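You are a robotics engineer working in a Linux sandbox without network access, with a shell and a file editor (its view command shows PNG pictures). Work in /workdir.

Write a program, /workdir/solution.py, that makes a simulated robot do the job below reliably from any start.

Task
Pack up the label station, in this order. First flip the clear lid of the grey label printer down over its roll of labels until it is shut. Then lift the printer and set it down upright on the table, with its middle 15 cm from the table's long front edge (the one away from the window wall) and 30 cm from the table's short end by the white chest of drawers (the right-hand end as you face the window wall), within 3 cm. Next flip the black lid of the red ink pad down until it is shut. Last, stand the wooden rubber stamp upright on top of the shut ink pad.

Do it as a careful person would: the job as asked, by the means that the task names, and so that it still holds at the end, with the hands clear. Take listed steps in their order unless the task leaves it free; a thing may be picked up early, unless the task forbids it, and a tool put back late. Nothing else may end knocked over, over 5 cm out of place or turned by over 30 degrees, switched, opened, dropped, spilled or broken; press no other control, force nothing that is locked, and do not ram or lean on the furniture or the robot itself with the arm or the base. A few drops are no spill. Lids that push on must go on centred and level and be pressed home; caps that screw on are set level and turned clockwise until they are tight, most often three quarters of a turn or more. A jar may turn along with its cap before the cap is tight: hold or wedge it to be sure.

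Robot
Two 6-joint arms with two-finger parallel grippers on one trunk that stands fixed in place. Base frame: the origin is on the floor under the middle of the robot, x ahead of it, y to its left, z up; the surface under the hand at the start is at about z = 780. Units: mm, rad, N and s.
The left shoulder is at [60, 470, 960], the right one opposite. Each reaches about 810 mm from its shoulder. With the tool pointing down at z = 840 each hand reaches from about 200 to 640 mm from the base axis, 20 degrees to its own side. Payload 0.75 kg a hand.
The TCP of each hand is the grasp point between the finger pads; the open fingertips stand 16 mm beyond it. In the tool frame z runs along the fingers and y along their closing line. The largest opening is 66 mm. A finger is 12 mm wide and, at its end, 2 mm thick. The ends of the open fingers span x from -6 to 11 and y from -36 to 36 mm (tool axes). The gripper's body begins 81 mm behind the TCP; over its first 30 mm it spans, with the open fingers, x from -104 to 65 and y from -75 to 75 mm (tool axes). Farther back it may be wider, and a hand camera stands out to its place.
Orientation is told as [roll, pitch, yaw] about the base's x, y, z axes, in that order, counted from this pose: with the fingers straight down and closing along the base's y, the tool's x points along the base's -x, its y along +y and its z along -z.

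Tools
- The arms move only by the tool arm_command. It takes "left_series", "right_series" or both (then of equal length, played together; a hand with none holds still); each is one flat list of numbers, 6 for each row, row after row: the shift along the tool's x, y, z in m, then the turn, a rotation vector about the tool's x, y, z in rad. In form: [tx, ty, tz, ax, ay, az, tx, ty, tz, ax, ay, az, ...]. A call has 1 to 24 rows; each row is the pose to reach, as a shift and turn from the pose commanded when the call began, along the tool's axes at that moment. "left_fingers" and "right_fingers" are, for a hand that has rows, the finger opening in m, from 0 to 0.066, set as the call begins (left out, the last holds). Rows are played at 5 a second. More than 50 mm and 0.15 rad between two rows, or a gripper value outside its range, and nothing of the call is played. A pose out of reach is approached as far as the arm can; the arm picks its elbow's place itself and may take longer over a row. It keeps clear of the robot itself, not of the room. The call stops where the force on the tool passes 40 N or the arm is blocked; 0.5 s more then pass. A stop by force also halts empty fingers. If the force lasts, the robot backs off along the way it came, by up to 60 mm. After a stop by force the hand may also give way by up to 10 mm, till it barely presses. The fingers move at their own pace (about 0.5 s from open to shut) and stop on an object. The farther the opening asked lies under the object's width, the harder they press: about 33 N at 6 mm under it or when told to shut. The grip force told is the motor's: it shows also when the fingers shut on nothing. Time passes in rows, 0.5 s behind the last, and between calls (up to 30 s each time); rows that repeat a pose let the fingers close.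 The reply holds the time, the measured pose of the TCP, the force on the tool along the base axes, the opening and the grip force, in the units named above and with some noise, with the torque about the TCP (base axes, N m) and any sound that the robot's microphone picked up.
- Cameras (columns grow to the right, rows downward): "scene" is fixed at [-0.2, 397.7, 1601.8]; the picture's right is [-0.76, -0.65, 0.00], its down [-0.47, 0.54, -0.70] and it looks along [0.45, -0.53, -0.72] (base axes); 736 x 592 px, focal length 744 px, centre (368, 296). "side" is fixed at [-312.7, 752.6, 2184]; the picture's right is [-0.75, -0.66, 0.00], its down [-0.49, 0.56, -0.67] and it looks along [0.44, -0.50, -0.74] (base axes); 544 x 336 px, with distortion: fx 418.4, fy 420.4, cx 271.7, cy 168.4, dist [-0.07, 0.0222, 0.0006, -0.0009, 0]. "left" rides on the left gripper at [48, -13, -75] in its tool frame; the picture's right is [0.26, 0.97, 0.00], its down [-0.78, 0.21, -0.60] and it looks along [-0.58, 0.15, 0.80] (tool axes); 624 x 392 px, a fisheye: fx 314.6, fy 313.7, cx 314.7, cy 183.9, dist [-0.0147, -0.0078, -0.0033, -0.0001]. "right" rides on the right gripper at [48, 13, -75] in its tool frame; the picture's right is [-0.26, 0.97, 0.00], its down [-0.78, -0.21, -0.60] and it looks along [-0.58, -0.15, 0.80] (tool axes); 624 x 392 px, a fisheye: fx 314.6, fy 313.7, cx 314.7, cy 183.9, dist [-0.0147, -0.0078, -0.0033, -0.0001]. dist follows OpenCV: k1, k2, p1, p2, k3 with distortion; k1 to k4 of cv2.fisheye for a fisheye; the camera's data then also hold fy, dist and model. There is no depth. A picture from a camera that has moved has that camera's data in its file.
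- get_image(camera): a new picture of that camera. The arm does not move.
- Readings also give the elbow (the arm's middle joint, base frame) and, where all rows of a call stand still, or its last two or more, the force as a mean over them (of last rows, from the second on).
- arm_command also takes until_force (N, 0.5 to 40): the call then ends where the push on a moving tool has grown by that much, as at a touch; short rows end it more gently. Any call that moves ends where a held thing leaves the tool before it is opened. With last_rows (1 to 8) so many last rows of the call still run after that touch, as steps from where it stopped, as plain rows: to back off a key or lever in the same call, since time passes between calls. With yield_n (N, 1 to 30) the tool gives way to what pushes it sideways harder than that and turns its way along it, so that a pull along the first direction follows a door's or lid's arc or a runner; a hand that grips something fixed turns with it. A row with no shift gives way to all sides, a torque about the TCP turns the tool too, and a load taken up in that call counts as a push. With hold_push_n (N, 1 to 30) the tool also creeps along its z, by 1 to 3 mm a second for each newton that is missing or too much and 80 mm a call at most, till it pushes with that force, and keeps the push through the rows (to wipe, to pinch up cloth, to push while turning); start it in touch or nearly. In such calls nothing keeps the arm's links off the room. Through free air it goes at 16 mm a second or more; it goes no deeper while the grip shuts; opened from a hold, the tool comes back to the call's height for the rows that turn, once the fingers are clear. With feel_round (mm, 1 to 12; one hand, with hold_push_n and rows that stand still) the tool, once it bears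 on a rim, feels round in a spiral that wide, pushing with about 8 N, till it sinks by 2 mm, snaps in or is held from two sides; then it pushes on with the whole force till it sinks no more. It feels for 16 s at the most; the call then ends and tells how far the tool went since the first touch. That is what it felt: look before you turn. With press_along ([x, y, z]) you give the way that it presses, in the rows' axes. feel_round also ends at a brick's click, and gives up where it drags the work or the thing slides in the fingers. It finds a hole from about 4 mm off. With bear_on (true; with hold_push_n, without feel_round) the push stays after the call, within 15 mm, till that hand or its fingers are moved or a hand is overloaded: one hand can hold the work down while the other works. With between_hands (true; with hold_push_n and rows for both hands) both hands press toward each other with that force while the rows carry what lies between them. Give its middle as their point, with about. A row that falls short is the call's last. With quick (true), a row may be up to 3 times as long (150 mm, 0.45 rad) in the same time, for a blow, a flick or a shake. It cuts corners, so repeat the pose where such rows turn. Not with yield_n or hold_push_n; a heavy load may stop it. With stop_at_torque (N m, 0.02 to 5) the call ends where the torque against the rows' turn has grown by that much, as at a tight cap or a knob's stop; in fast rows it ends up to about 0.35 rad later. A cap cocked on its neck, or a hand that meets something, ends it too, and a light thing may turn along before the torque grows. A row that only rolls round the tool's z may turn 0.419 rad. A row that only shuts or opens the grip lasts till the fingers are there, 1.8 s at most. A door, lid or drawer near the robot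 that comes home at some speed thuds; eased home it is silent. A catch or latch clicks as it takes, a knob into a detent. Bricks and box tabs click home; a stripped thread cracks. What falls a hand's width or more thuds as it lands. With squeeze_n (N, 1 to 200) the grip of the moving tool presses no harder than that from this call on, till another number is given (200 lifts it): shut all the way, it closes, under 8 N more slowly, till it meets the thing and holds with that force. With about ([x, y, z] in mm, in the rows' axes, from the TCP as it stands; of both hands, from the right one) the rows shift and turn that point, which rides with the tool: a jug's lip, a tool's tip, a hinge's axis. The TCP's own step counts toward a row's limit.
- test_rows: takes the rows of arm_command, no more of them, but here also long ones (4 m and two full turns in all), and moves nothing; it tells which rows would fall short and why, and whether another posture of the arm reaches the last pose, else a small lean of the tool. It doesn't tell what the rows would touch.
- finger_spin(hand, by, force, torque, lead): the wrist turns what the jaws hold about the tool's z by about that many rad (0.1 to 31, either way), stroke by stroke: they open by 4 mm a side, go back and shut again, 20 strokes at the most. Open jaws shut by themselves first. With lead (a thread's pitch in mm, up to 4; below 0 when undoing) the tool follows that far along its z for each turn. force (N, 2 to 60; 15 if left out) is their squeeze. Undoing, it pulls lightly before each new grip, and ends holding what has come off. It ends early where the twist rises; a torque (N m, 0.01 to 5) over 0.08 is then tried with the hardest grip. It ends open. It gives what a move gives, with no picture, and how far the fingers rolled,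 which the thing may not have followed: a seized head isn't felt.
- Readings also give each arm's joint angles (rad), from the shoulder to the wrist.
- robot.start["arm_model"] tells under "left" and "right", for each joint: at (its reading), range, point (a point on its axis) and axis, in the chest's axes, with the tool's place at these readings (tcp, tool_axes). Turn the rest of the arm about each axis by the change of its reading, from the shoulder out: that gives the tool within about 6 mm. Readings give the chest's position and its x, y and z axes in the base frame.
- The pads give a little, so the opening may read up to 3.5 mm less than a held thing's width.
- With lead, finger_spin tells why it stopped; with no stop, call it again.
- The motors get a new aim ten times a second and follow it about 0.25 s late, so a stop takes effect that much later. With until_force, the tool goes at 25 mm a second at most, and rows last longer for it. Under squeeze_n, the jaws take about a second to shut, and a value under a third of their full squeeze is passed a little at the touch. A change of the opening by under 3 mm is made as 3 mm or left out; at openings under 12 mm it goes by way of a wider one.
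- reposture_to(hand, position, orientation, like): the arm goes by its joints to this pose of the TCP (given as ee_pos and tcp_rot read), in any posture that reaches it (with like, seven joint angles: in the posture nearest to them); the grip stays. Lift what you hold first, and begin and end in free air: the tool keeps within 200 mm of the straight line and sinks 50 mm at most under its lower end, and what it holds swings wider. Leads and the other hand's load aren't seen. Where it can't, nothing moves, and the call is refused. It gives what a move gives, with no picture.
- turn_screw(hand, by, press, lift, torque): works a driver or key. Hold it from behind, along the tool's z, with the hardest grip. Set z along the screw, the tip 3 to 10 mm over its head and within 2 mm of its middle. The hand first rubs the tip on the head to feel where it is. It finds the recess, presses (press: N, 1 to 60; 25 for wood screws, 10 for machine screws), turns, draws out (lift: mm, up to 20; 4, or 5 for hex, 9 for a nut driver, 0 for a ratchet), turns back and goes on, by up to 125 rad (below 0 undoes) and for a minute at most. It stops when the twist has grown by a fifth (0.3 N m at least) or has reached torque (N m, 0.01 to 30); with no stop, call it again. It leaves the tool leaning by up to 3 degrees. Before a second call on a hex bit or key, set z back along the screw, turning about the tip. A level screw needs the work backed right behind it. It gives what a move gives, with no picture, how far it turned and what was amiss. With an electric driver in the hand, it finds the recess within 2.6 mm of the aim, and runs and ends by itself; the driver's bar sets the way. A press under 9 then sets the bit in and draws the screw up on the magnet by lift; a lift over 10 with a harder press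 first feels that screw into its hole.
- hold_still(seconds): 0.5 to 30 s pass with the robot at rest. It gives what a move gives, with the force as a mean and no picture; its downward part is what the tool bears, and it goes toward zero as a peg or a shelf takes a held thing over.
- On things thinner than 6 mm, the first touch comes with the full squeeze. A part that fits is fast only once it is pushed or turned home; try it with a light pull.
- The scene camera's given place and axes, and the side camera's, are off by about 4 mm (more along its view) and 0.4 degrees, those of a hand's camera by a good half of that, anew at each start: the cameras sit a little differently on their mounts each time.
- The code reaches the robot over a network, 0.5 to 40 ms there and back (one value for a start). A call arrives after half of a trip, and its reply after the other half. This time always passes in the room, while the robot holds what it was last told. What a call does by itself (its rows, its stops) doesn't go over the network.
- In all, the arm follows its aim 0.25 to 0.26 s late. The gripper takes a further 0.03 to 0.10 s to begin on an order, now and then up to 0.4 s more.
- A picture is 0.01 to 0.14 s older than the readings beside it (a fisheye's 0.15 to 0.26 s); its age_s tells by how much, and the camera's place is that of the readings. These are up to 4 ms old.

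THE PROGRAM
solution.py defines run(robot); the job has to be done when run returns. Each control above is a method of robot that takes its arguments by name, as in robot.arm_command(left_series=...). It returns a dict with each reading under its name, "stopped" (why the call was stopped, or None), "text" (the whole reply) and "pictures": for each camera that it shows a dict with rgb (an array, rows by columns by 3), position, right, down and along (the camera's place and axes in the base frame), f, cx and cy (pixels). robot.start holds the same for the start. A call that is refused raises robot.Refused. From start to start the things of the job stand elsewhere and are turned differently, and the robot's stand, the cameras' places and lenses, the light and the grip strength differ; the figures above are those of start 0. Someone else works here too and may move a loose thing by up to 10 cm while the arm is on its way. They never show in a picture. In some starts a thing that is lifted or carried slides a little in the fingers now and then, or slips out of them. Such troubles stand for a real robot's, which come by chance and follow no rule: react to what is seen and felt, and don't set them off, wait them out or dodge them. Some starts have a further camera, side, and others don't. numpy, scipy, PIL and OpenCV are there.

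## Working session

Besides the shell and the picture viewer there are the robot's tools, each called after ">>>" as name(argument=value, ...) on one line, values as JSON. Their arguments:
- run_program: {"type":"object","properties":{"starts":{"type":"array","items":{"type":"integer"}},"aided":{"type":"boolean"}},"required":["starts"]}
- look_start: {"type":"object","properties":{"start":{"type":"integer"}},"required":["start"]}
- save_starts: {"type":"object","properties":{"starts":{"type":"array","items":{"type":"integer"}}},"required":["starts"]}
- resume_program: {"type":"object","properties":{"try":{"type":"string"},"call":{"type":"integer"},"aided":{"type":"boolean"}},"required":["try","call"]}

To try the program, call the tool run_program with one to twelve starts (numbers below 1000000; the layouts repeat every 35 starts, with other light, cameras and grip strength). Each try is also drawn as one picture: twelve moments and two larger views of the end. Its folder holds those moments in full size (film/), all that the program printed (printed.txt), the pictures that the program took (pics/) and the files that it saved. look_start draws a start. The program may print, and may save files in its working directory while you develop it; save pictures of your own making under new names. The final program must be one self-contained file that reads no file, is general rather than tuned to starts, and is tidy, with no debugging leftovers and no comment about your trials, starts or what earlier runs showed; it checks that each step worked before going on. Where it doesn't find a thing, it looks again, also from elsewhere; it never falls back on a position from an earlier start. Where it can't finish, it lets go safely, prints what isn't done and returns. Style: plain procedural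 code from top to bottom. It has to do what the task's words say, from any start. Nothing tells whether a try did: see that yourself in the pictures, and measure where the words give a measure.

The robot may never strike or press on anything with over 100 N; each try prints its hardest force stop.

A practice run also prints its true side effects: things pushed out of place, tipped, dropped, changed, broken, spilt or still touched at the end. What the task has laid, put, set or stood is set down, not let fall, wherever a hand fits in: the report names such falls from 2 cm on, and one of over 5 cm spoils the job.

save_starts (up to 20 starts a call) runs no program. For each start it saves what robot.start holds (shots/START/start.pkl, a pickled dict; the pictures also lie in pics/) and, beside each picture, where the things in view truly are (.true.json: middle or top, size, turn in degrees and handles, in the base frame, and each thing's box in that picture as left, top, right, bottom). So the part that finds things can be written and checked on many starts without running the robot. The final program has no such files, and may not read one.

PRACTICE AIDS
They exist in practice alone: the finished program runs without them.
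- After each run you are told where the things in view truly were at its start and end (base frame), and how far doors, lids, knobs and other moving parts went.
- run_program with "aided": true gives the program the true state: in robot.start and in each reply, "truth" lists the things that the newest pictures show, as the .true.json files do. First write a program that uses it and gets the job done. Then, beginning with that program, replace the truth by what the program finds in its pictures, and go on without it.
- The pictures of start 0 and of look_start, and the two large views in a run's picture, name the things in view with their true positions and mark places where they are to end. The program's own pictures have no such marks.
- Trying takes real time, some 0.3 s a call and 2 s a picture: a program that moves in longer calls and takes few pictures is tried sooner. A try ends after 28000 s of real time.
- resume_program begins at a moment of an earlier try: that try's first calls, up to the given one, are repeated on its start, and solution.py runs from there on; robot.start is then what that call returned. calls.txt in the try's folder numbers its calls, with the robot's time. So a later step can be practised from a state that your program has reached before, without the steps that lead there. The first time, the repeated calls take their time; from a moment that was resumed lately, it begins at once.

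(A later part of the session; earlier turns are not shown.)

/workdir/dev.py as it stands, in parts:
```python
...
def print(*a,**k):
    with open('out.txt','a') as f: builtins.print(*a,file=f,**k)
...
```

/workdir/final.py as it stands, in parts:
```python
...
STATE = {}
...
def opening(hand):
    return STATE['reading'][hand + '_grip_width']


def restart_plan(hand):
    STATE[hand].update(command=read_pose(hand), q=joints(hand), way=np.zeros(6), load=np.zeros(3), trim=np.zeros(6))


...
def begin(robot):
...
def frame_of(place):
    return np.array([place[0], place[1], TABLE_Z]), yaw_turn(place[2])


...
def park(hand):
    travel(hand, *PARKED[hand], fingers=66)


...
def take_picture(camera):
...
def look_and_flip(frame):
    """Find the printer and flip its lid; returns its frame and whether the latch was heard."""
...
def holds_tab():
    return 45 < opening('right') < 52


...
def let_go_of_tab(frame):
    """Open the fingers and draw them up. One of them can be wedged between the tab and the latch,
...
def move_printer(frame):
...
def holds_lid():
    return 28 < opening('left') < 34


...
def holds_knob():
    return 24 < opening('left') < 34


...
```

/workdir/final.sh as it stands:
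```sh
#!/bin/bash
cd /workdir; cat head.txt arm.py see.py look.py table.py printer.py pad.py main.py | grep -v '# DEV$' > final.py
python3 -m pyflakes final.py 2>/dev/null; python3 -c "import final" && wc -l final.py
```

>>> run_program(starts=[5164,5165,5166,5167,5168,5169,5170,5171,5172,5173,5174,5187])

```text
start 5164: the program ran to its end; ended at 131 s after 77 calls; force stops 0; side effects: none; picture: runs/111_start5164/film.png
truly, at the start (base frame, mm): printer lid middle [569.0, -147.0, 890.0], turned to 105.0 degrees (shut 0.0, open 105.0); label printer middle [421.0, -147.0, 820.0], turned -90.0 degrees; sorting table top [706.0, 258.0, 780.0], turned -90.0 degrees; ink pad lid middle [484.0, 85.0, 822.0], turned to 100.3 degrees (shut 0.0, open 178.0); rubber stamp middle [414.0, 391.0, 819.0], turned -75.0 degrees; ink pad middle [436.0, 93.0, 787.0], turned -100.0 degrees; printer power switch middle [372.0, -107.0, 859.0], turned to -12.0 degrees (shut -12.0, open 12.0); print key middle [373.0, -187.0, 858.0], slid to -0.0 (shut 0.0, open 3.0); printer lid latch middle [408.0, -192.0, 864.0], slid to -0.0 (shut 0.0, open 6.0); label roll middle [465.0, -147.0, 828.0], turned 0.0 degrees; mailing bag middle [665.0, 241.0, 793.0], turned -164.0 degrees
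truly, at the end (base frame, mm): printer lid middle [477.0, -252.0, 868.0], turned to 0.0 degrees (shut 0.0, open 105.0); label printer middle [422.0, -252.0, 820.0], turned -90.0 degrees; sorting table top [706.0, 258.0, 780.0], turned -90.0 degrees; ink pad lid middle [437.0, 93.0, 794.0], turned to -0.0 degrees (shut 0.0, open 178.0); rubber stamp middle [437.0, 96.0, 835.0], turned -108.0 degrees; ink pad middle [436.0, 93.0, 787.0], turned -99.0 degrees; print key middle [374.0, -293.0, 858.0], slid to -0.0 (shut 0.0, open 3.0); printer lid latch middle [409.0, -298.0, 864.0], slid to -0.0 (shut 0.0, open 6.0); printer power switch middle [373.0, -213.0, 859.0], turned to -12.0 degrees (shut -12.0, open 12.0); label roll middle [483.0, -249.0, 828.0], turned -180.0 degrees
truly, parts that move: printer lid turns from 0 (shut) to 105 (open) degrees: 105 at the start, -0 to 105 on the way, 0 at the end; ink pad lid turns from 0 (shut) to 178 (open) degrees: 100.3 at the start, -0 to 100.3 on the way, -0 at the end; printer power switch turns from -12 (shut) to 12 (open) degrees: -12 at the start, -12 to -12 on the way, -12 at the end; print key slides from 0 (shut) to 3 (open) mm: -0 at the start, -0 to -0 on the way, -0 at the end; printer lid latch slides from 0 (shut) to 6 (open) mm: -0 at the start, -0 to 3.9 on the way, -0 at the end; parcel scale tare button slides from 0 (shut) to 2 (open) mm: -0 at the start, -0 to -0 on the way, -0 at the end; clear key slides from 0 (shut) to 3 (open) mm: -0 at the start, -0 to -0 on the way, -0 at the end
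The label station is packed up.

start 5165: the program ran to its end; ended at 155 s after 91 calls; force stops 0; side effects: none; picture: runs/111_start5165/film.png
truly, at the start (base frame, mm): printer lid middle [578.0, -128.0, 890.0], turned to 105.0 degrees (shut 0.0, open 105.0); label printer middle [430.0, -128.0, 820.0], turned -90.0 degrees; sorting table top [756.0, 208.0, 780.0], turned -90.0 degrees; ink pad lid middle [429.0, 178.0, 822.0], turned to 100.3 degrees (shut 0.0, open 178.0); rubber stamp middle [464.0, 333.0, 819.0], turned 74.0 degrees; ink pad middle [477.0, 187.0, 787.0], turned 101.0 degrees; printer power switch middle [381.0, -88.0, 859.0], turned to -12.0 degrees (shut -12.0, open 12.0); print key middle [382.0, -168.0, 858.0], slid to -0.0 (shut 0.0, open 3.0); printer lid latch middle [417.0, -173.0, 864.0], slid to -0.0 (shut 0.0, open 6.0); label roll middle [474.0, -128.0, 828.0], turned 0.0 degrees
truly, at the end (base frame, mm): printer lid middle [530.0, -299.0, 868.0], turned to 0.3 degrees (shut 0.0, open 105.0); label printer middle [475.0, -299.0, 820.0], turned -90.0 degrees; sorting table top [756.0, 208.0, 780.0], turned -90.0 degrees; ink pad lid middle [476.0, 187.0, 794.0], turned to -0.0 degrees (shut 0.0, open 178.0); rubber stamp middle [475.0, 182.0, 835.0], turned 59.0 degrees; ink pad middle [477.0, 187.0, 787.0], turned 101.0 degrees; print key middle [428.0, -340.0, 858.0], slid to -0.0 (shut 0.0, open 3.0); printer lid latch middle [463.0, -345.0, 864.0], slid to -0.0 (shut 0.0, open 6.0); printer power switch middle [427.0, -260.0, 859.0], turned to -12.0 degrees (shut -12.0, open 12.0); label roll middle [536.0, -297.0, 828.0], turned -180.0 degrees
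truly, parts that move: printer lid turns from 0 (shut) to 105 (open) degrees: 105 at the start, -0 to 105 on the way, 0.3 at the end; ink pad lid turns from 0 (shut) to 178 (open) degrees: 100.3 at the start, -0 to 100.3 on the way, -0 at the end; printer power switch turns from -12 (shut) to 12 (open) degrees: -12 at the start, -12 to -12 on the way, -12 at the end; print key slides from 0 (shut) to 3 (open) mm: -0 at the start, -0 to -0 on the way, -0 at the end; printer lid latch slides from 0 (shut) to 6 (open) mm: -0 at the start, -0 to 3.3 on the way, -0 at the end; parcel scale tare button slides from 0 (shut) to 2 (open) mm: -0 at the start, -0 to -0 on the way, -0 at the end
The label station is packed up.

start 5166: the program ran to its end; ended at 133 s after 78 calls; force stops 0; side effects: none; picture: runs/111_start5166/film.png
truly, at the start (base frame, mm): printer lid middle [502.0, -124.0, 890.0], turned to 105.0 degrees (shut 0.0, open 105.0); label printer middle [354.0, -124.0, 820.0], turned -90.0 degrees; sorting table top [656.0, 258.0, 780.0], turned -90.0 degrees; ink pad lid middle [379.0, 88.0, 822.0], turned to 100.3 degrees (shut 0.0, open 178.0); rubber stamp middle [373.0, 358.0, 819.0], turned -17.0 degrees; ink pad middle [374.0, 40.0, 787.0], turned -7.0 degrees; printer power switch middle [305.0, -84.0, 859.0], turned to -12.0 degrees (shut -12.0, open 12.0); print key middle [306.0, -164.0, 858.0], slid to -0.0 (shut 0.0, open 3.0); printer lid latch middle [341.0, -169.0, 864.0], slid to -0.0 (shut 0.0, open 6.0); label roll middle [398.0, -124.0, 828.0], turned 0.0 degrees
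truly, at the end (base frame, mm): printer lid middle [435.0, -255.0, 868.0], turned to -0.0 degrees (shut 0.0, open 105.0); label printer middle [380.0, -254.0, 820.0], turned -90.0 degrees; sorting table top [656.0, 258.0, 780.0], turned -90.0 degrees; ink pad lid middle [374.0, 41.0, 794.0], turned to -0.0 degrees (shut 0.0, open 178.0); rubber stamp middle [377.0, 41.0, 835.0], turned -51.0 degrees; ink pad middle [374.0, 40.0, 787.0], turned -7.0 degrees; printer lid latch middle [367.0, -299.0, 864.0], slid to -0.0 (shut 0.0, open 6.0); print key middle [332.0, -294.0, 858.0], slid to -0.0 (shut 0.0, open 3.0); printer power switch middle [332.0, -214.0, 859.0], turned to -12.0 degrees (shut -12.0, open 12.0); label roll middle [441.0, -255.0, 828.0], turned 180.0 degrees; delivery card middle [580.0, -260.0, 780.0], turned -90.0 degrees; mailing bag middle [647.0, 475.0, 795.0], turned -70.0 degrees
truly, parts that move: printer lid turns from 0 (shut) to 105 (open) degrees: 105 at the start, -0 to 105 on the way, -0 at the end; ink pad lid turns from 0 (shut) to 178 (open) degrees: 100.3 at the start, -0 to 100.3 on the way, -0 at the end; printer power switch turns from -12 (shut) to 12 (open) degrees: -12 at the start, -12 to -12 on the way, -12 at the end; print key slides from 0 (shut) to 3 (open) mm: -0 at the start, -0 to -0 on the way, -0 at the end; printer lid latch slides from 0 (shut) to 6 (open) mm: -0 at the start, -0 to 3.3 on the way, -0 at the end; parcel scale tare button slides from 0 (shut) to 2 (open) mm: -0 at the start, -0 to -0 on the way, -0 at the end; clear key slides from 0 (shut) to 3 (open) mm: -0 at the start, -0 to -0 on the way, -0 at the end
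The label station is packed up.

start 5167: the program ran to its end; ended at 118 s after 69 calls; force stops 0; side effects: none; picture: runs/111_start5167/film.png
truly, at the start (base frame, mm): printer lid middle [558.0, -173.0, 890.0], turned to 105.0 degrees (shut 0.0, open 105.0); label printer middle [410.0, -173.0, 820.0], turned -90.0 degrees; sorting table top [706.0, 208.0, 780.0], turned -90.0 degrees; ink pad lid middle [340.0, 109.0, 822.0], turned to 100.3 degrees (shut 0.0, open 178.0); rubber stamp middle [319.0, 234.0, 819.0], turned -4.0 degrees; ink pad middle [369.0, 70.0, 787.0], turned 37.0 degrees; printer power switch middle [361.0, -133.0, 859.0], turned to -12.0 degrees (shut -12.0, open 12.0); print key middle [362.0, -213.0, 858.0], slid to -0.0 (shut 0.0, open 3.0); printer lid latch middle [397.0, -218.0, 864.0], slid to -0.0 (shut 0.0, open 6.0); label roll middle [454.0, -173.0, 828.0], turned 0.0 degrees
truly, at the end (base frame, mm): printer lid middle [486.0, -295.0, 868.0], turned to 0.2 degrees (shut 0.0, open 105.0); label printer middle [431.0, -294.0, 820.0], turned -91.0 degrees; sorting table top [706.0, 208.0, 780.0], turned -90.0 degrees; ink pad lid middle [368.0, 70.0, 794.0], turned to -0.0 degrees (shut 0.0, open 178.0); rubber stamp middle [368.0, 69.0, 835.0], turned -14.0 degrees; ink pad middle [369.0, 70.0, 787.0], turned 37.0 degrees; print key middle [383.0, -333.0, 858.0], slid to -0.0 (shut 0.0, open 3.0); printer lid latch middle [418.0, -339.0, 864.0], slid to -0.0 (shut 0.0, open 6.0); printer power switch middle [383.0, -253.0, 859.0], turned to -12.0 degrees (shut -12.0, open 12.0); label roll middle [492.0, -295.0, 828.0], turned 179.0 degrees; delivery card middle [630.0, -310.0, 780.0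], turned -90.0 degrees; mailing bag middle [697.0, 425.0, 795.0], turned -70.0 degrees
truly, parts that move: printer lid turns from 0 (shut) to 105 (open) degrees: 105 at the start, -0 to 105 on the way, 0.2 at the end; ink pad lid turns from 0 (shut) to 178 (open) degrees: 100.3 at the start, -0 to 100.3 on the way, -0 at the end; printer power switch turns from -12 (shut) to 12 (open) degrees: -12 at the start, -12 to -12 on the way, -12 at the end; print key slides from 0 (shut) to 3 (open) mm: -0 at the start, -0 to -0 on the way, -0 at the end; printer lid latch slides from 0 (shut) to 6 (open) mm: -0 at the start, -0 to 1.8 on the way, -0 at the end; parcel scale tare button slides from 0 (shut) to 2 (open) mm: -0 at the start, -0 to -0 on the way, -0 at the end; booking dial turns from -45 (shut) to 45 (open) degrees: 45 at the start, 45 to 45 on the way, 45 at the end
The label station is packed up.

start 5168: the program ran to its end; ended at 164 s after 97 calls; force stops 0; side effects: none; picture: runs/111_start5168/film.png
truly, at the start (base frame, mm): printer lid middle [580.0, -172.0, 890.0], turned to 105.0 degrees (shut 0.0, open 105.0); label printer middle [432.0, -172.0, 820.0], turned -90.0 degrees; sorting table top [706.0, 208.0, 780.0], turned -90.0 degrees; ink pad lid middle [485.0, 78.0, 822.0], turned to 100.3 degrees (shut 0.0, open 178.0); rubber stamp middle [460.0, 239.0, 819.0], turned 94.0 degrees; ink pad middle [440.0, 59.0, 787.0], turned -67.0 degrees; printer power switch middle [383.0, -132.0, 859.0], turned to -12.0 degrees (shut -12.0, open 12.0); print key middle [384.0, -212.0, 858.0], slid to -0.0 (shut 0.0, open 3.0); printer lid latch middle [419.0, -217.0, 864.0], slid to -0.0 (shut 0.0, open 6.0); label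 roll middle [476.0, -172.0, 828.0], turned 0.0 degrees
truly, at the end (base frame, mm): printer lid middle [486.0, -299.0, 868.0], turned to 0.2 degrees (shut 0.0, open 105.0); label printer middle [431.0, -300.0, 820.0], turned -89.0 degrees; sorting table top [706.0, 208.0, 780.0], turned -90.0 degrees; ink pad lid middle [441.0, 59.0, 794.0], turned to -0.0 degrees (shut 0.0, open 178.0); rubber stamp middle [442.0, 54.0, 835.0], turned 77.0 degrees; ink pad middle [441.0, 58.0, 787.0], turned -67.0 degrees; print key middle [384.0, -340.0, 858.0], slid to -0.0 (shut 0.0, open 3.0); printer lid latch middle [419.0, -345.0, 864.0], slid to -0.0 (shut 0.0, open 6.0); printer power switch middle [382.0, -260.0, 859.0], turned to -12.0 degrees (shut -12.0, open 12.0); label roll middle [491.0, -296.0, 828.0], turned -179.0 degrees; delivery card middle [630.0, -310.0, 780.0], turned -90.0 degrees
truly, parts that move: printer lid turns from 0 (shut) to 105 (open) degrees: 105 at the start, -0 to 105 on the way, 0.2 at the end; ink pad lid turns from 0 (shut) to 178 (open) degrees: 100.3 at the start, -0 to 100.3 on the way, -0 at the end; printer power switch turns from -12 (shut) to 12 (open) degrees: -12 at the start, -12 to -12 on the way, -12 at the end; print key slides from 0 (shut) to 3 (open) mm: -0 at the start, -0 to -0 on the way, -0 at the end; printer lid latch slides from 0 (shut) to 6 (open) mm: -0 at the start, -0 to 2.3 on the way, -0 at the end; parcel scale tare button slides from 0 (shut) to 2 (open) mm: -0 at the start, -0 to -0 on the way, -0 at the end; clear key slides from 0 (shut) to 3 (open) mm: -0 at the start, -0 to -0 on the way, -0 at the end; booking dial turns from -45 (shut) to 45 (open) degrees: 45 at the start, 45 to 45 on the way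, 45 at the end
The label station is packed up.

start 5169: the program ran to its end; ended at 161 s after 97 calls; force stops 0; side effects: none; picture: runs/111_start5169/film.png
truly, at the start (base frame, mm): printer lid middle [622.0, -114.0, 890.0], turned to 105.0 degrees (shut 0.0, open 105.0); label printer middle [474.0, -114.0, 820.0], turned -90.0 degrees; sorting table top [706.0, 308.0, 780.0], turned -90.0 degrees; ink pad lid middle [404.0, 71.0, 822.0], turned to 100.3 degrees (shut 0.0, open 178.0); rubber stamp middle [455.0, 241.0, 819.0], turned -106.0 degrees; ink pad middle [446.0, 94.0, 787.0], turned 118.0 degrees; print key middle [426.0, -154.0, 858.0], slid to -0.0 (shut 0.0, open 3.0); printer lid latch middle [461.0, -159.0, 864.0], slid to -0.0 (shut 0.0, open 6.0); printer power switch middle [425.0, -74.0, 859.0], turned to -12.0 degrees (shut -12.0, open 12.0); label roll middle [518.0, -114.0, 828.0], turned 0.0 degrees; delivery card middle [630.0, -210.0, 780.0], turned -90.0 degrees; parcel scale tare button middle [655.0, -51.0, 809.0], slid to -0.0 (shut 0.0, open 2.0)
truly, at the end (base frame, mm): printer lid middle [482.0, -202.0, 868.0], turned to 0.2 degrees (shut 0.0, open 105.0); label printer middle [427.0, -202.0, 820.0], turned -90.0 degrees; sorting table top [706.0, 308.0, 780.0], turned -90.0 degrees; ink pad lid middle [445.0, 94.0, 794.0], turned to -0.0 degrees (shut 0.0, open 178.0); rubber stamp middle [446.0, 95.0, 835.0], turned -121.0 degrees; ink pad middle [446.0, 94.0, 787.0], turned 118.0 degrees; print key middle [379.0, -242.0, 858.0], slid to -0.0 (shut 0.0, open 3.0); printer lid latch middle [415.0, -247.0, 864.0], slid to -0.0 (shut 0.0, open 6.0); printer power switch middle [379.0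, -162.0, 859.0], turned to -12.0 degrees (shut -12.0, open 12.0); label roll middle [488.0, -200.0, 828.0], turned 180.0 degrees
truly, parts that move: printer lid turns from 0 (shut) to 105 (open) degrees: 105 at the start, -0 to 105 on the way, 0.2 at the end; ink pad lid turns from 0 (shut) to 178 (open) degrees: 100.3 at the start, -0 to 100.3 on the way, -0 at the end; print key slides from 0 (shut) to 3 (open) mm: -0 at the start, -0 to -0 on the way, -0 at the end; printer lid latch slides from 0 (shut) to 6 (open) mm: -0 at the start, -0 to 0.1 on the way, -0 at the end; printer power switch turns from -12 (shut) to 12 (open) degrees: -12 at the start, -12 to -12 on the way, -12 at the end; parcel scale tare button slides from 0 (shut) to 2 (open) mm: -0 at the start, -0 to -0 on the way, -0 at the end; clear key slides from 0 (shut) to 3 (open) mm: -0 at the start, -0 to -0 on the way, -0 at the end; booking dial turns from -45 (shut) to 45 (open) degrees: 45 at the start, 45 to 45 on the way, 45 at the end
The label station is packed up.

start 5170: the program ran to its end; ended at 233 s after 142 calls; force stops 1, the hardest at 40 N; side effects: none; picture: runs/111_start5170/film.png
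truly, at the start (base frame, mm): printer lid middle [594.0, -93.0, 890.0], turned to 105.0 degrees (shut 0.0, open 105.0); label printer middle [446.0, -93.0, 820.0], turned -90.0 degrees; sorting table top [656.0, 208.0, 780.0], turned -90.0 degrees; ink pad lid middle [369.0, 21.0, 822.0], turned to 100.3 degrees (shut 0.0, open 178.0); rubber stamp middle [270.0, 193.0, 819.0], turned 54.0 degrees; ink pad middle [381.0, 68.0, 787.0], turned 166.0 degrees; print key middle [398.0, -133.0, 858.0], slid to -0.0 (shut 0.0, open 3.0); printer lid latch middle [433.0, -138.0, 864.0], slid to -0.0 (shut 0.0, open 6.0); printer power switch middle [397.0, -53.0, 859.0], turned to -12.0 degrees (shut -12.0, open 12.0); label roll middle [490.0, -93.0, 828.0], turned 0.0 degrees; parcel scale tare button middle [605.0, -151.0, 809.0], slid to -0.0 (shut 0.0, open 2.0); delivery card middle [580.0, -310.0, 780.0], turned -90.0 degrees
truly, at the end (base frame, mm): printer lid middle [427.0, -315.0, 868.0], turned to 0.2 degrees (shut 0.0, open 105.0); label printer middle [372.0, -314.0, 820.0], turned -91.0 degrees; sorting table top [656.0, 208.0, 780.0], turned -90.0 degrees; ink pad lid middle [381.0, 67.0, 794.0], turned to -0.0 degrees (shut 0.0, open 178.0); rubber stamp middle [384.0, 71.0, 835.0], turned 55.0 degrees; ink pad middle [381.0, 68.0, 787.0], turned 166.0 degrees; printer lid latch middle [359.0, -359.0, 864.0], slid to -0.0 (shut 0.0, open 6.0); print key middle [324.0, -354.0, 858.0], slid to -0.0 (shut 0.0, open 3.0); printer power switch middle [324.0, -274.0, 859.0], turned to -12.0 degrees (shut -12.0, open 12.0); label roll middle [428.0, -312.0, 828.0], turned 179.0 degrees; delivery card middle [580.0, -310.0, 780.0], turned -90.0 degrees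; mailing bag middle [647.0, 425.0, 795.0], turned -70.0 degrees
truly, parts that move: printer lid turns from 0 (shut) to 105 (open) degrees: 105 at the start, 0 to 105 on the way, 0.2 at the end; ink pad lid turns from 0 (shut) to 178 (open) degrees: 100.3 at the start, -0 to 100.3 on the way, -0 at the end; print key slides from 0 (shut) to 3 (open) mm: -0 at the start, -0 to -0 on the way, -0 at the end; printer lid latch slides from 0 (shut) to 6 (open) mm: -0 at the start, -0 to 1.1 on the way, -0 at the end; printer power switch turns from -12 (shut) to 12 (open) degrees: -12 at the start, -12 to -12 on the way, -12 at the end; parcel scale tare button slides from 0 (shut) to 2 (open) mm: -0 at the start, -0 to -0 on the way, -0 at the end; booking dial turns from -45 (shut) to 45 (open) degrees: 45 at the start, 45 to 45 on the way, 45 at the end; clear key slides from 0 (shut) to 3 (open) mm: -0 at the start, -0 to -0 on the way, -0 at the end
The label station is packed up.

start 5171: the program ran to its end; ended at 166 s after 98 calls; force stops 0; side effects: none; picture: runs/111_start5171/film.png
truly, at the start (base frame, mm): printer lid middle [576.0, -110.0, 890.0], turned to 105.0 degrees (shut 0.0, open 105.0); label printer middle [428.0, -110.0, 820.0], turned -90.0 degrees; sorting table top [706.0, 208.0, 780.0], turned -90.0 degrees; ink pad lid middle [364.0, 61.0, 822.0], turned to 100.3 degrees (shut 0.0, open 178.0); rubber stamp middle [498.0, 246.0, 819.0], turned -158.0 degrees; ink pad middle [368.0, 109.0, 787.0], turned 175.0 degrees; printer power switch middle [379.0, -70.0, 859.0], turned to -12.0 degrees (shut -12.0, open 12.0); print key middle [380.0, -150.0, 858.0], slid to -0.0 (shut 0.0, open 3.0); printer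 lid latch middle [415.0, -155.0, 864.0], slid to -0.0 (shut 0.0, open 6.0); label roll middle [472.0, -110.0, 828.0], turned 0.0 degrees; mailing bag middle [665.0, 191.0, 793.0], turned -164.0 degrees
truly, at the end (base frame, mm): printer lid middle [479.0, -301.0, 868.0], turned to 0.1 degrees (shut 0.0, open 105.0); label printer middle [425.0, -302.0, 820.0], turned -90.0 degrees; sorting table top [706.0, 208.0, 780.0], turned -90.0 degrees; ink pad lid middle [368.0, 108.0, 794.0], turned to -0.0 degrees (shut 0.0, open 178.0); rubber stamp middle [372.0, 111.0, 835.0], turned 179.0 degrees; ink pad middle [368.0, 109.0, 787.0], turned 175.0 degrees; print key middle [377.0, -342.0, 858.0], slid to -0.0 (shut 0.0, open 3.0); printer lid latch middle [412.0, -347.0, 864.0], slid to -0.0 (shut 0.0, open 6.0); printer power switch middle [376.0, -262.0, 859.0], turned to -12.0 degrees (shut -12.0, open 12.0); label roll middle [486.0, -298.0, 828.0], turned -180.0 degrees; delivery card middle [630.0, -310.0, 780.0], turned -90.0 degrees
truly, parts that move: printer lid turns from 0 (shut) to 105 (open) degrees: 105 at the start, -0 to 105 on the way, 0.1 at the end; ink pad lid turns from 0 (shut) to 178 (open) degrees: 100.3 at the start, -0 to 100.3 on the way, -0 at the end; printer power switch turns from -12 (shut) to 12 (open) degrees: -12 at the start, -12 to -12 on the way, -12 at the end; print key slides from 0 (shut) to 3 (open) mm: -0 at the start, -0 to -0 on the way, -0 at the end; printer lid latch slides from 0 (shut) to 6 (open) mm: -0 at the start, -0 to 1.9 on the way, -0 at the end; parcel scale tare button slides from 0 (shut) to 2 (open) mm: -0 at the start, -0 to -0 on the way, -0 at the end; clear key slides from 0 (shut) to 3 (open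) mm: -0 at the start, -0 to -0 on the way, -0 at the end
The label station is packed up.

start 5172: the program ran to its end; ended at 130 s after 78 calls; force stops 0; side effects: none; picture: runs/111_start5172/film.png
truly, at the start (base frame, mm): printer lid middle [599.0, -156.0, 890.0], turned to 105.0 degrees (shut 0.0, open 105.0); label printer middle [451.0, -156.0, 820.0], turned -90.0 degrees; sorting table top [706.0, 258.0, 780.0], turned -90.0 degrees; ink pad lid middle [439.0, 217.0, 822.0], turned to 100.3 degrees (shut 0.0, open 178.0); rubber stamp middle [310.0, 235.0, 819.0], turned 102.0 degrees; ink pad middle [450.0, 169.0, 787.0], turned 13.0 degrees; printer power switch middle [402.0, -116.0, 859.0], turned to -12.0 degrees (shut -12.0, open 12.0); print key middle [403.0, -196.0, 858.0], slid to -0.0 (shut 0.0, open 3.0); printer lid latch middle [438.0, -201.0, 864.0], slid to -0.0 (shut 0.0, open 6.0); label roll middle [495.0, -156.0, 828.0], turned 0.0 degrees; mailing bag middle [665.0, 241.0, 793.0], turned -164.0 degrees
truly, at the end (base frame, mm): printer lid middle [483.0, -243.0, 868.0], turned to -0.0 degrees (shut 0.0, open 105.0); label printer middle [428.0, -244.0, 820.0], turned -88.0 degrees; sorting table top [706.0, 258.0, 780.0], turned -90.0 degrees; ink pad lid middle [450.0, 170.0, 794.0], turned to -0.0 degrees (shut 0.0, open 178.0); rubber stamp middle [454.0, 172.0, 835.0], turned 105.0 degrees; ink pad middle [450.0, 169.0, 787.0], turned 13.0 degrees; print key middle [381.0, -285.0, 858.0], slid to -0.0 (shut 0.0, open 3.0); printer lid latch middle [417.0, -289.0, 864.0], slid to -0.0 (shut 0.0, open 6.0); printer power switch middle [378.0, -205.0, 859.0], turned to -12.0 degrees (shut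 -12.0, open 12.0); label roll middle [489.0, -239.0, 828.0], turned -178.0 degrees
truly, parts that move: printer lid turns from 0 (shut) to 105 (open) degrees: 105 at the start, -0 to 105 on the way, -0 at the end; ink pad lid turns from 0 (shut) to 178 (open) degrees: 100.3 at the start, -0 to 100.3 on the way, -0 at the end; printer power switch turns from -12 (shut) to 12 (open) degrees: -12 at the start, -12 to -12 on the way, -12 at the end; print key slides from 0 (shut) to 3 (open) mm: -0 at the start, -0 to -0 on the way, -0 at the end; printer lid latch slides from 0 (shut) to 6 (open) mm: -0 at the start, -0 to 1.3 on the way, -0 at the end; parcel scale tare button slides from 0 (shut) to 2 (open) mm: -0 at the start, -0 to -0 on the way, -0 at the end; clear key slides from 0 (shut) to 3 (open) mm: -0 at the start, -0 to -0 on the way, -0 at the end; scanner trigger slides from 0 (shut) to 4 (open) mm: -0 at the start, -0 to -0 on the way, -0 at the end
The label station is packed up.

start 5173: the program ran to its end; ended at 136 s after 79 calls; force stops 0; side effects: none; picture: runs/111_start5173/film.png
truly, at the start (base frame, mm): printer lid middle [533.0, -97.0, 890.0], turned to 105.0 degrees (shut 0.0, open 105.0); label printer middle [385.0, -97.0, 820.0], turned -90.0 degrees; sorting table top [706.0, 307.0, 780.0], turned -90.0 degrees; ink pad lid middle [457.0, 111.0, 822.0], turned to 100.3 degrees (shut 0.0, open 178.0); rubber stamp middle [358.0, 429.0, 819.0], turned -134.0 degrees; ink pad middle [505.0, 118.0, 787.0], turned 98.0 degrees; printer power switch middle [336.0, -57.0, 859.0], turned to -12.0 degrees (shut -12.0, open 12.0); print key middle [337.0, -137.0, 858.0], slid to -0.0 (shut 0.0, open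 3.0); printer lid latch middle [372.0, -142.0, 864.0], slid to -0.0 (shut 0.0, open 6.0); label roll middle [429.0, -97.0, 828.0], turned 0.0 degrees
truly, at the end (base frame, mm): printer lid middle [483.0, -205.0, 868.0], turned to 0.2 degrees (shut 0.0, open 105.0); label printer middle [428.0, -206.0, 820.0], turned -89.0 degrees; sorting table top [706.0, 307.0, 780.0], turned -90.0 degrees; ink pad lid middle [504.0, 118.0, 794.0], turned to -0.0 degrees (shut 0.0, open 178.0); rubber stamp middle [507.0, 115.0, 835.0], turned -164.0 degrees; ink pad middle [505.0, 118.0, 787.0], turned 98.0 degrees; print key middle [380.0, -247.0, 858.0], slid to -0.0 (shut 0.0, open 3.0); printer lid latch middle [416.0, -251.0, 864.0], slid to -0.0 (shut 0.0, open 6.0); printer power switch middle [378.0, -167.0, 859.0], turned to -12.0 degrees (shut -12.0, open 12.0); label roll middle [488.0, -204.0, 828.0], turned -179.0 degrees
truly, parts that move: printer lid turns from 0 (shut) to 105 (open) degrees: 105 at the start, -0 to 105 on the way, 0.2 at the end; ink pad lid turns from 0 (shut) to 178 (open) degrees: 100.3 at the start, -0 to 100.3 on the way, -0 at the end; printer power switch turns from -12 (shut) to 12 (open) degrees: -12 at the start, -12 to -12 on the way, -12 at the end; print key slides from 0 (shut) to 3 (open) mm: -0 at the start, -0 to -0 on the way, -0 at the end; printer lid latch slides from 0 (shut) to 6 (open) mm: -0 at the start, -0 to 2.4 on the way, -0 at the end; parcel scale tare button slides from 0 (shut) to 2 (open) mm: -0 at the start, -0 to -0 on the way, -0 at the end
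The label station is packed up.

start 5174: the program ran to its end; ended at 159 s after 97 calls; force stops 0; side effects: none; picture: runs/111_start5174/film.png
truly, at the start (base frame, mm): printer lid middle [613.0, -67.0, 890.0], turned to 105.0 degrees (shut 0.0, open 105.0); label printer middle [465.0, -67.0, 820.0], turned -90.0 degrees; sorting table top [706.0, 307.0, 780.0], turned -90.0 degrees; ink pad lid middle [447.0, 117.0, 822.0], turned to 100.3 degrees (shut 0.0, open 178.0); rubber stamp middle [329.0, 327.0, 819.0], turned -41.0 degrees; ink pad middle [460.0, 164.0, 787.0], turned 164.0 degrees; print key middle [417.0, -107.0, 858.0], slid to -0.0 (shut 0.0, open 3.0); printer power switch middle [416.0, -27.0, 859.0], turned to -12.0 degrees (shut -12.0, open 12.0); printer lid latch middle [452.0, -112.0, 864.0], slid to -0.0 (shut 0.0, open 6.0); label roll middle [509.0, -67.0, 828.0], turned 0.0 degrees
truly, at the end (base frame, mm): printer lid middle [479.0, -202.0, 868.0], turned to 0.2 degrees (shut 0.0, open 105.0); label printer middle [424.0, -202.0, 820.0], turned -90.0 degrees; sorting table top [706.0, 307.0, 780.0], turned -90.0 degrees; ink pad lid middle [460.0, 163.0, 794.0], turned to -0.0 degrees (shut 0.0, open 178.0); rubber stamp middle [461.0, 159.0, 835.0], turned -51.0 degrees; ink pad middle [460.0, 164.0, 787.0], turned 164.0 degrees; print key middle [376.0, -241.0, 858.0], slid to -0.0 (shut 0.0, open 3.0); printer lid latch middle [411.0, -247.0, 864.0], slid to -0.0 (shut 0.0, open 6.0); printer power switch middle [375.0, -161.0, 859.0], turned to -12.0 degrees (shut -12.0, open 12.0); label roll middle [485.0, -200.0, 828.0], turned 180.0 degrees
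truly, parts that move: printer lid turns from 0 (shut) to 105 (open) degrees: 105 at the start, -0 to 105 on the way, 0.2 at the end; ink pad lid turns from 0 (shut) to 178 (open) degrees: 100.3 at the start, -0 to 100.3 on the way, -0 at the end; print key slides from 0 (shut) to 3 (open) mm: -0 at the start, -0 to -0 on the way, -0 at the end; printer power switch turns from -12 (shut) to 12 (open) degrees: -12 at the start, -12 to -12 on the way, -12 at the end; printer lid latch slides from 0 (shut) to 6 (open) mm: -0 at the start, -0 to 3.7 on the way, -0 at the end; parcel scale tare button slides from 0 (shut) to 2 (open) mm: -0 at the start, -0 to -0 on the way, -0 at the end; clear key slides from 0 (shut) to 3 (open) mm: -0 at the start, -0 to -0 on the way, -0 at the end; booking dial turns from -45 (shut) to 45 (open) degrees: 45 at the start, 45 to 45 on the way, 45 at the end
The label station is packed up.

start 5187: the program ran to its end; ended at 139 s after 84 calls; force stops 0; side effects: none; picture: runs/111_start5187/film.png
truly, at the start (base frame, mm): printer lid middle [498.0, -135.0, 890.0], turned to 105.0 degrees (shut 0.0, open 105.0); label printer middle [350.0, -135.0, 820.0], turned -90.0 degrees; sorting table top [656.0, 208.0, 780.0], turned -90.0 degrees; ink pad lid middle [337.0, 33.0, 822.0], turned to 100.3 degrees (shut 0.0, open 178.0); rubber stamp middle [346.0, 360.0, 819.0], turned 102.0 degrees; ink pad middle [381.0, 13.0, 787.0], turned 65.0 degrees; printer lid latch middle [337.0, -180.0, 864.0], slid to -0.0 (shut 0.0, open 6.0); print key middle [302.0, -175.0, 858.0], slid to -0.0 (shut 0.0, open 3.0); printer power switch middle [301.0, -95.0, 859.0], turned to -12.0 degrees (shut -12.0, open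 12.0); label roll middle [394.0, -135.0, 828.0], turned 0.0 degrees; parcel scale tare button middle [605.0, -151.0, 809.0], slid to -0.0 (shut 0.0, open 2.0); delivery card middle [580.0, -310.0, 780.0], turned -90.0 degrees; mailing bag middle [615.0, 191.0, 793.0], turned -164.0 degrees
truly, at the end (base frame, mm): printer lid middle [437.0, -300.0, 868.0], turned to 0.3 degrees (shut 0.0, open 105.0); label printer middle [382.0, -300.0, 820.0], turned -90.0 degrees; sorting table top [656.0, 208.0, 780.0], turned -90.0 degrees; ink pad lid middle [380.0, 13.0, 794.0], turned to -0.0 degrees (shut 0.0, open 178.0); rubber stamp middle [383.0, 9.0, 835.0], turned 68.0 degrees; ink pad middle [381.0, 13.0, 787.0], turned 65.0 degrees; printer lid latch middle [369.0, -345.0, 864.0], slid to -0.0 (shut 0.0, open 6.0); print key middle [334.0, -340.0, 858.0], slid to -0.0 (shut 0.0, open 3.0); printer power switch middle [333.0, -260.0, 859.0], turned to -12.0 degrees (shut -12.0, open 12.0); label roll middle [426.0, -300.0, 828.0], turned 0.0 degrees; delivery card middle [580.0, -310.0, 780.0], turned -90.0 degrees; mailing bag middle [647.0, 425.0, 795.0], turned -70.0 degrees
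truly, parts that move: printer lid turns from 0 (shut) to 105 (open) degrees: 105 at the start, -0 to 105 on the way, 0.3 at the end; ink pad lid turns from 0 (shut) to 178 (open) degrees: 100.3 at the start, -0 to 100.3 on the way, -0 at the end; printer lid latch slides from 0 (shut) to 6 (open) mm: -0 at the start, -0 to 0.3 on the way, -0 at the end; print key slides from 0 (shut) to 3 (open) mm: -0 at the start, -0 to -0 on the way, -0 at the end; printer power switch turns from -12 (shut) to 12 (open) degrees: -12 at the start, -12 to -12 on the way, -12 at the end; parcel scale tare button slides from 0 (shut) to 2 (open) mm: -0 at the start, -0 to -0 on the way, -0 at the end
The label station is packed up.
```

View /workdir/runs/111_start5170/film.png

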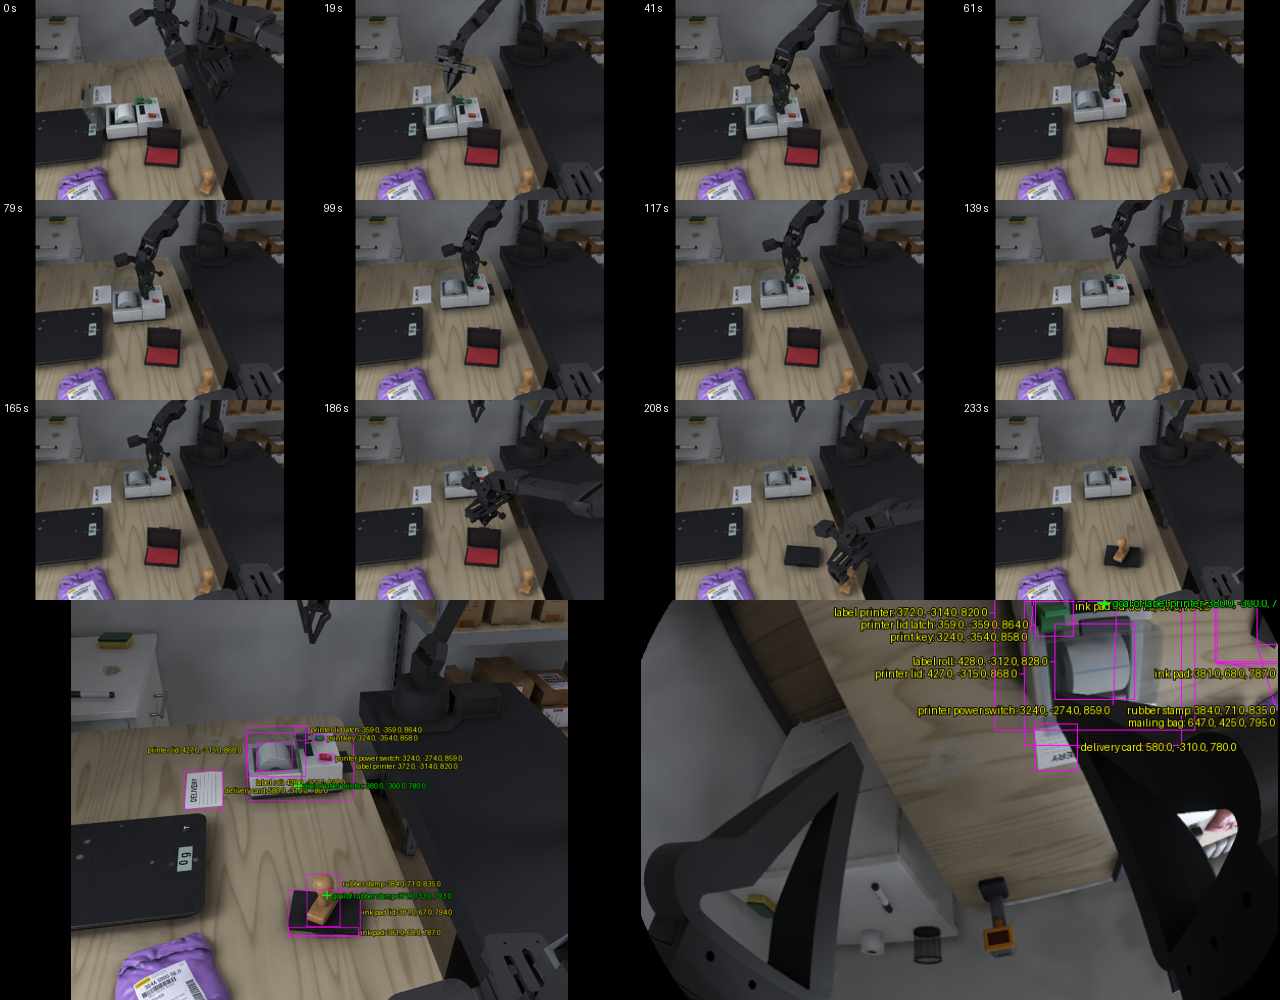

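```bash
cd /workdir && awk '{printf "%s:%s%s ", $1, $2, ($4=="get_image"?"*":"")}' runs/111_start5170/calls.txt; echo; grep -v -E "arm_command$|get_image$" runs/111_start5170/calls.txt; ls runs/111_start5170/pics/*.png | xargs -n1 basename | tr '\n' ' '; ls runs/111_start5170/film
```

```text
1:3.4 2:3.4* 3:5.7 4:5.7* 5:7.7 6:7.8* 7:11.2 8:11.2* 9:14.7 10:18.8 11:19.8 12:20.5 13:21.2 14:22.2 15:27.5 16:28.5 17:28.5* 18:30.6 19:30.6* 20:35.3 21:35.3* 22:37.1 23:38.0 24:39.0 25:39.9 26:41.5 27:43.0 28:44.6 29:46.3 30:47.6 31:51.0 32:53.9 33:55.7 34:57.4 35:60.8 36:62.5 37:66.6 38:68.5 39:68.6* 40:70.7 41:70.8* 42:72.5 43:73.5 44:74.4 45:75.4 46:76.9 47:78.7 48:80.2 49:82.0 50:83.4 51:87.0 52:89.9 53:91.7 54:93.4 55:96.8 56:98.5 57:102.3 58:104.2 59:104.3* 60:106.4 61:106.5* 62:108.2 63:109.2 64:110.1 65:111.0 66:112.6 67:114.3 68:115.9 69:116.7 70:119.1 71:121.7 72:124.1 73:126.7 74:128.5 75:129.2 76:131.0 77:134.7 78:136.7 79:136.7* 80:139.1 81:139.1* 82:141.3 83:141.3* 84:143.1 85:144.1 86:145.0 87:146.0 88:147.6 89:149.3 90:150.9 91:152.6 92:153.8 93:156.4 94:158.8 95:161.4 96:163.2 97:163.9 98:165.5 99:169.2 100:171.2 101:171.2* 102:173.4 103:173.4* 104:176.2 105:176.2* 106:179.9 107:179.9* 108:183.5 109:185.3 110:186.3 111:187.2 112:192.6 113:193.6 114:194.5 115:196.2 116:196.3* 117:197.2* 118:199.6 119:199.7* 120:201.6 121:202.5 122:203.5 123:204.4 124:206.4 125:207.3 126:208.3 127:209.2 128:211.2 129:215.9 130:215.9* 131:216.8 132:217.9 133:218.9 134:219.8 135:220.8 136:222.9 137:224.6 138:226.4 139:228.1 140:228.2* 141:231.9 142:233.5 
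000_left.png 000_right.png 000_scene.png 000_side.png 002_scene.png 004_right.png 006_right.png 009_right.png 020_right.png 022_right.png 025_right.png 048_right.png 050_right.png 074_right.png 076_right.png 098_right.png 101_right.png 103_right.png 124_right.png 126_right.png 129_scene.png 131_left.png 142_left.png 143_scene.png 145_left.png 157_left.png 168_left.png 00_0s.png
01_19s.png
02_41s.png
03_61s.png
04_79s.png
05_99s.png
06_117s.png
07_139s.png
08_165s.png
09_186s.png
10_208s.png
11_233s.png
```

```bash
cd /workdir && cat > solution.py <<'E'
def run(robot):
    print(robot.start.get('stopped'))
    for k in ('time', 'right_ee_pos', 'right_ft_force', 'right_grip_width', 'right_gripper_force'):
        print(k, robot.start.get(k))
E
```

```text
(no output)
```

>>> resume_program(try="111_start5170", call=69)

```text
start 5170: the program ran to its end; ended at 117 s after 0 calls; force stops 1, the hardest at 40 N; side effects: none; picture: runs/112_start5170/film.png
truly, at the start (base frame, mm): printer lid middle [594.0, -93.0, 890.0], turned to 105.0 degrees (shut 0.0, open 105.0); label printer middle [446.0, -93.0, 820.0], turned -90.0 degrees; sorting table top [656.0, 208.0, 780.0], turned -90.0 degrees; ink pad lid middle [369.0, 21.0, 822.0], turned to 100.3 degrees (shut 0.0, open 178.0); rubber stamp middle [270.0, 193.0, 819.0], turned 54.0 degrees; ink pad middle [381.0, 68.0, 787.0], turned 166.0 degrees; print key middle [398.0, -133.0, 858.0], slid to -0.0 (shut 0.0, open 3.0); printer lid latch middle [433.0, -138.0, 864.0], slid to -0.0 (shut 0.0, open 6.0); printer power switch middle [397.0, -53.0, 859.0], turned to -12.0 degrees (shut -12.0, open 12.0); label roll middle [490.0, -93.0, 828.0], turned 0.0 degrees; parcel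 scale tare button middle [605.0, -151.0, 809.0], slid to -0.0 (shut 0.0, open 2.0); delivery card middle [580.0, -310.0, 780.0], turned -90.0 degrees
truly, at the end (base frame, mm): printer lid middle [447.0, -251.0, 868.0], turned to -0.0 degrees (shut 0.0, open 105.0); label printer middle [393.0, -251.0, 820.0], turned -90.0 degrees; sorting table top [656.0, 208.0, 780.0], turned -90.0 degrees; ink pad lid middle [369.0, 21.0, 822.0], turned to 100.3 degrees (shut 0.0, open 178.0); rubber stamp middle [270.0, 193.0, 819.0], turned 54.0 degrees; ink pad middle [381.0, 68.0, 787.0], turned 166.0 degrees; printer lid latch middle [380.0, -296.0, 864.0], slid to -0.0 (shut 0.0, open 6.0); print key middle [344.0, -290.0, 858.0], slid to -0.0 (shut 0.0, open 3.0); printer power switch middle [344.0, -210.0, 859.0], turned to -12.0 degrees (shut -12.0, open 12.0); label roll middle [448.0, -248.0, 828.0], turned 180.0 degrees; delivery card middle [580.0, -310.0, 780.0], turned -90.0 degrees; parcel scale tare button middle [605.0, -151.0, 809.0], slid to -0.0 (shut 0.0, open 2.0); parcel scale middle [720.0, -70.0, 794.0], turned -90.0 degrees; mailing bag middle [647.0, 425.0, 795.0], turned -70.0 degrees
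truly, parts that move: printer lid turns from 0 (shut) to 105 (open) degrees: 105 at the start, 0 to 105 on the way, -0 at the end; ink pad lid turns from 0 (shut) to 178 (open) degrees: 100.3 at the start, 100.3 to 100.3 on the way, 100.3 at the end; print key slides from 0 (shut) to 3 (open) mm: -0 at the start, -0 to -0 on the way, -0 at the end; printer lid latch slides from 0 (shut) to 6 (open) mm: -0 at the start, -0 to 0.4 on the way, -0 at the end; printer power switch turns from -12 (shut) to 12 (open) degrees: -12 at the start, -12 to -12 on the way, -12 at the end; parcel scale tare button slides from 0 (shut) to 2 (open) mm: -0 at the start, -0 to -0 on the way, -0 at the end; booking dial turns from -45 (shut) to 45 (open) degrees: 45 at the start, 45 to 45 on the way, 45 at the end; clear key slides from 0 (shut) to 3 (open) mm: -0 at the start, -0 to -0 on the way, -0 at the end
stopped in row 1 (right hand): the force on the tool passed its limit at 40 N (the readings are from after the stop); the commanded pose is now the measured one
time 116.7
right_ee_pos [388.6, -246.4, 897.4]
right_ft_force [1.2, 0.7, 2.3]
right_grip_width 47.3
right_gripper_force 0.0
```

```bash
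cd /workdir && cp final.py solution.py && md5sum solution.py
```

```text
7be3a7c1762ca9f53c5556ec0d3d7026  solution.py
```

```bash
cd /workdir && cat runs/*/out.txt | grep -o -E "w ?(4[5-9]|5[01])\.[0-9] g ?[0-9.]+" | sed 's/.*g *//' | awk '{print int($1/3)*3}' | sort -n | uniq -c | tr '\n' ';'; echo; cat runs/*/out.txt | grep -o -E "w ?(2[4-9]|3[0-3])\.[0-9] g ?[0-9.]+" | sed 's/.*g *//' | awk '{print int($1/3)*3}' | sort -n | uniq -c | tr '\n' ';'; echo; grep -h -E "w ?(4[5-9]|5[01])\.[0-9] g ?[0-9](\.[0-9])?( |$)" runs/0[89]*/out.txt runs/1*/out.txt | cut -c1-110 | head -8; echo; grep -h -A1 "force on the tool passed" runs/*/out.txt | grep -E "w ?(4[5-9]|5[01])\.[0-9]" | cut -c1-120 | head; grep -n "holds_\|def set_fingers" -A0 printer.py pad.py arm.py | cut -c1-120
```

```text
     25 0;      2 3;      2 15;     32 18;     92 21;    103 24;    176 27;    102 30;    376 33;
     31 0;     34 3;     12 18;     32 21;     32 24;     57 27;    103 30;    160 33;
down tip    1  128    4 F  -6   7   3 w 50.1 g 0.1 pad    9   13    7 (-163.0, 0) lid 178.0
in tip    2  116    3 F  16 -21  -4 w 50.1 g 0.0 pad    9    7    7 (-163.0, 0) lid 178.0
touch tip    0  116    2 F   2  -2  12 w 49.4 g 0.1 pad    8    6    7 (-163.0, 1) lid 178.0
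open tip   -1   78   91 F -11  13   0 w 50.4 g 0.1 pad    5  -25    7 (-161.0, 0) lid 178.0
up tip    1   76  132 F  -1  -1  -9 w 50.4 g 0.1 pad    5  -25    7 (-161.0, 0) lid 178.0
down tip    1  129    4 F -15  20   1 w 50.1 g 0.0 pad   11   11    7 (-163.0, 0) lid 178.0
in tip    1  117    5 F  17 -21  -5 w 50.1 g 0.0 pad   10    7    7 (-164.0, 0) lid 178.0
back tip    0  122    4 F   6  -7   3 w 50.1 g 0.0 pad   10    6    7 (-164.0, 0) lid 178.0

mid    t 63 tip   -3   -1  102 d546 e -0  -0  -0 F  1  -0  -5 lag  1   2  -3 w48.0 g27  P  433  -70  835 yaw 0 tilt 2 FL
over   t 66 tip   30  164   92 d541 e -0  -0  -0 F  0  -0  -2 lag -1  -1   1 w48.0 g27  P  429  -76  825 yaw 0 tilt 3 FL
down   t 94 tip   -4    6   86 d402 e -2   6  -2 F 14  15 -12 lag 10  43 -11 w48.0 g28 
mid    t 58 tip   -2   -1  112 d560 e -0  -0  -0 F  0  -0  -6 lag -0   0   3 w49.6 g28  P  410  -14  838 yaw 0 tilt 7 FL
over   t 61 tip  -52  176  101 d555 e -0  -0  -0 F -1  -2  -4 lag  1   1  -1 w49.6 g28  P  412  -20  826 yaw 1 tilt 3 FL
down   t 91 tip   -7   14   97 d455 e -5  14   9 F 12  18  -5 lag 24  28 -16 w49.6 g28 
up     t104 tip  -58  -42   99 d487 e -0  -0  -0 F  3   3  -4 lag  0   1  -1 w49.5 g27  P  388 -112  828 yaw 7 tilt 4 FL
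up     t 95 tip  -28  -26  110 d541 e -0  -0  -0 F  0  -1  -2 lag  1   0  -2 w49.6 g28  P  388  -39  836 yaw 4 tilt 9 FL
up     t 91 tip  -44  -34  107 d514 e -1   1 -15 F 16  18 -30 lag  0 106  22 w49.6 g33  P  423 -103  831 yaw 3 tilt 6 FL
up     t106 tip  -53  -46  110 d499 e  3   1 -12 F 15  18 -31 lag -4 105  10 w49.6 g34  P  413 -115  833 yaw 3 tilt 7 FL
printer.py:65:def holds_tab():
--
printer.py:80:    return holds_tab()
--
printer.py:130:    if holds_tab():
--
printer.py:132:    if holds_tab():
--
printer.py:134:    if holds_tab():
--
printer.py:138:    return (frame[0] + way, frame[1]), holds_tab() and not stopped
--
pad.py:104:def holds_lid():
--
pad.py:127:    if holds_lid():
--
pad.py:144:    found = holds_lid()
--
pad.py:149:        if holds_lid():
--
pad.py:196:def holds_knob():
--
pad.py:205:    return holds_knob()
--
pad.py:241:    elif holds_knob():
--
arm.py:256:def set_fingers(hand, width):
```

```bash
cd /workdir && python3 - <<'E'
def sub(f,a,b):
    s=open(f).read(); assert s.count(a)==1,(f,a); open(f,'w').write(s.replace(a,b))
sub('arm.py','''def restart_plan(hand):''','''def grips(hand, least, most):
    """Whether the fingers press on something of about the right width."""
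    return least < opening(hand) < most and STATE['reading'][hand + '_gripper_force'] > 8


def restart_plan(hand):''')
sub('printer.py',"return 45 < opening('right') < 52","return grips('right', 45, 52)")
sub('pad.py',"return 28 < opening('left') < 34","return grips('left', 28, 34)")
sub('pad.py',"return 24 < opening('left') < 34","return grips('left', 24, 34)")
E
./final.sh; grep -h -E "^(shut|fold|knob|set) " runs/09*/out.txt runs/10*/out.txt | grep -o -E "w ?(2[4-9]|3[0-3])\.[0-9] g ?[0-9.]+" | sed 's/.*g *//' | awk '{print int($1/3)*3}' | sort -n | uniq -c | tr '\n' ';'
cp final.py solution.py && cat >> solution.py <<'E'


def run(robot):
    begin(robot)
    print('holds after the stop:', holds_tab())
    take_picture('right')
    print('after a picture:', STATE['reading']['right_gripper_force'], STATE['reading']['left_gripper_force'], holds_tab())
    frame = frame_of([388.6 + 2, -246.4 - 1, 0])
    let_go_of_tab(frame)
    frame, _ = look_and_flip(frame)
    move_printer(frame)
    park('right')
E
```

```text
1190 final.py
      4 18;      5 21;      5 24;      9 27;     34 30;     32 33;
```

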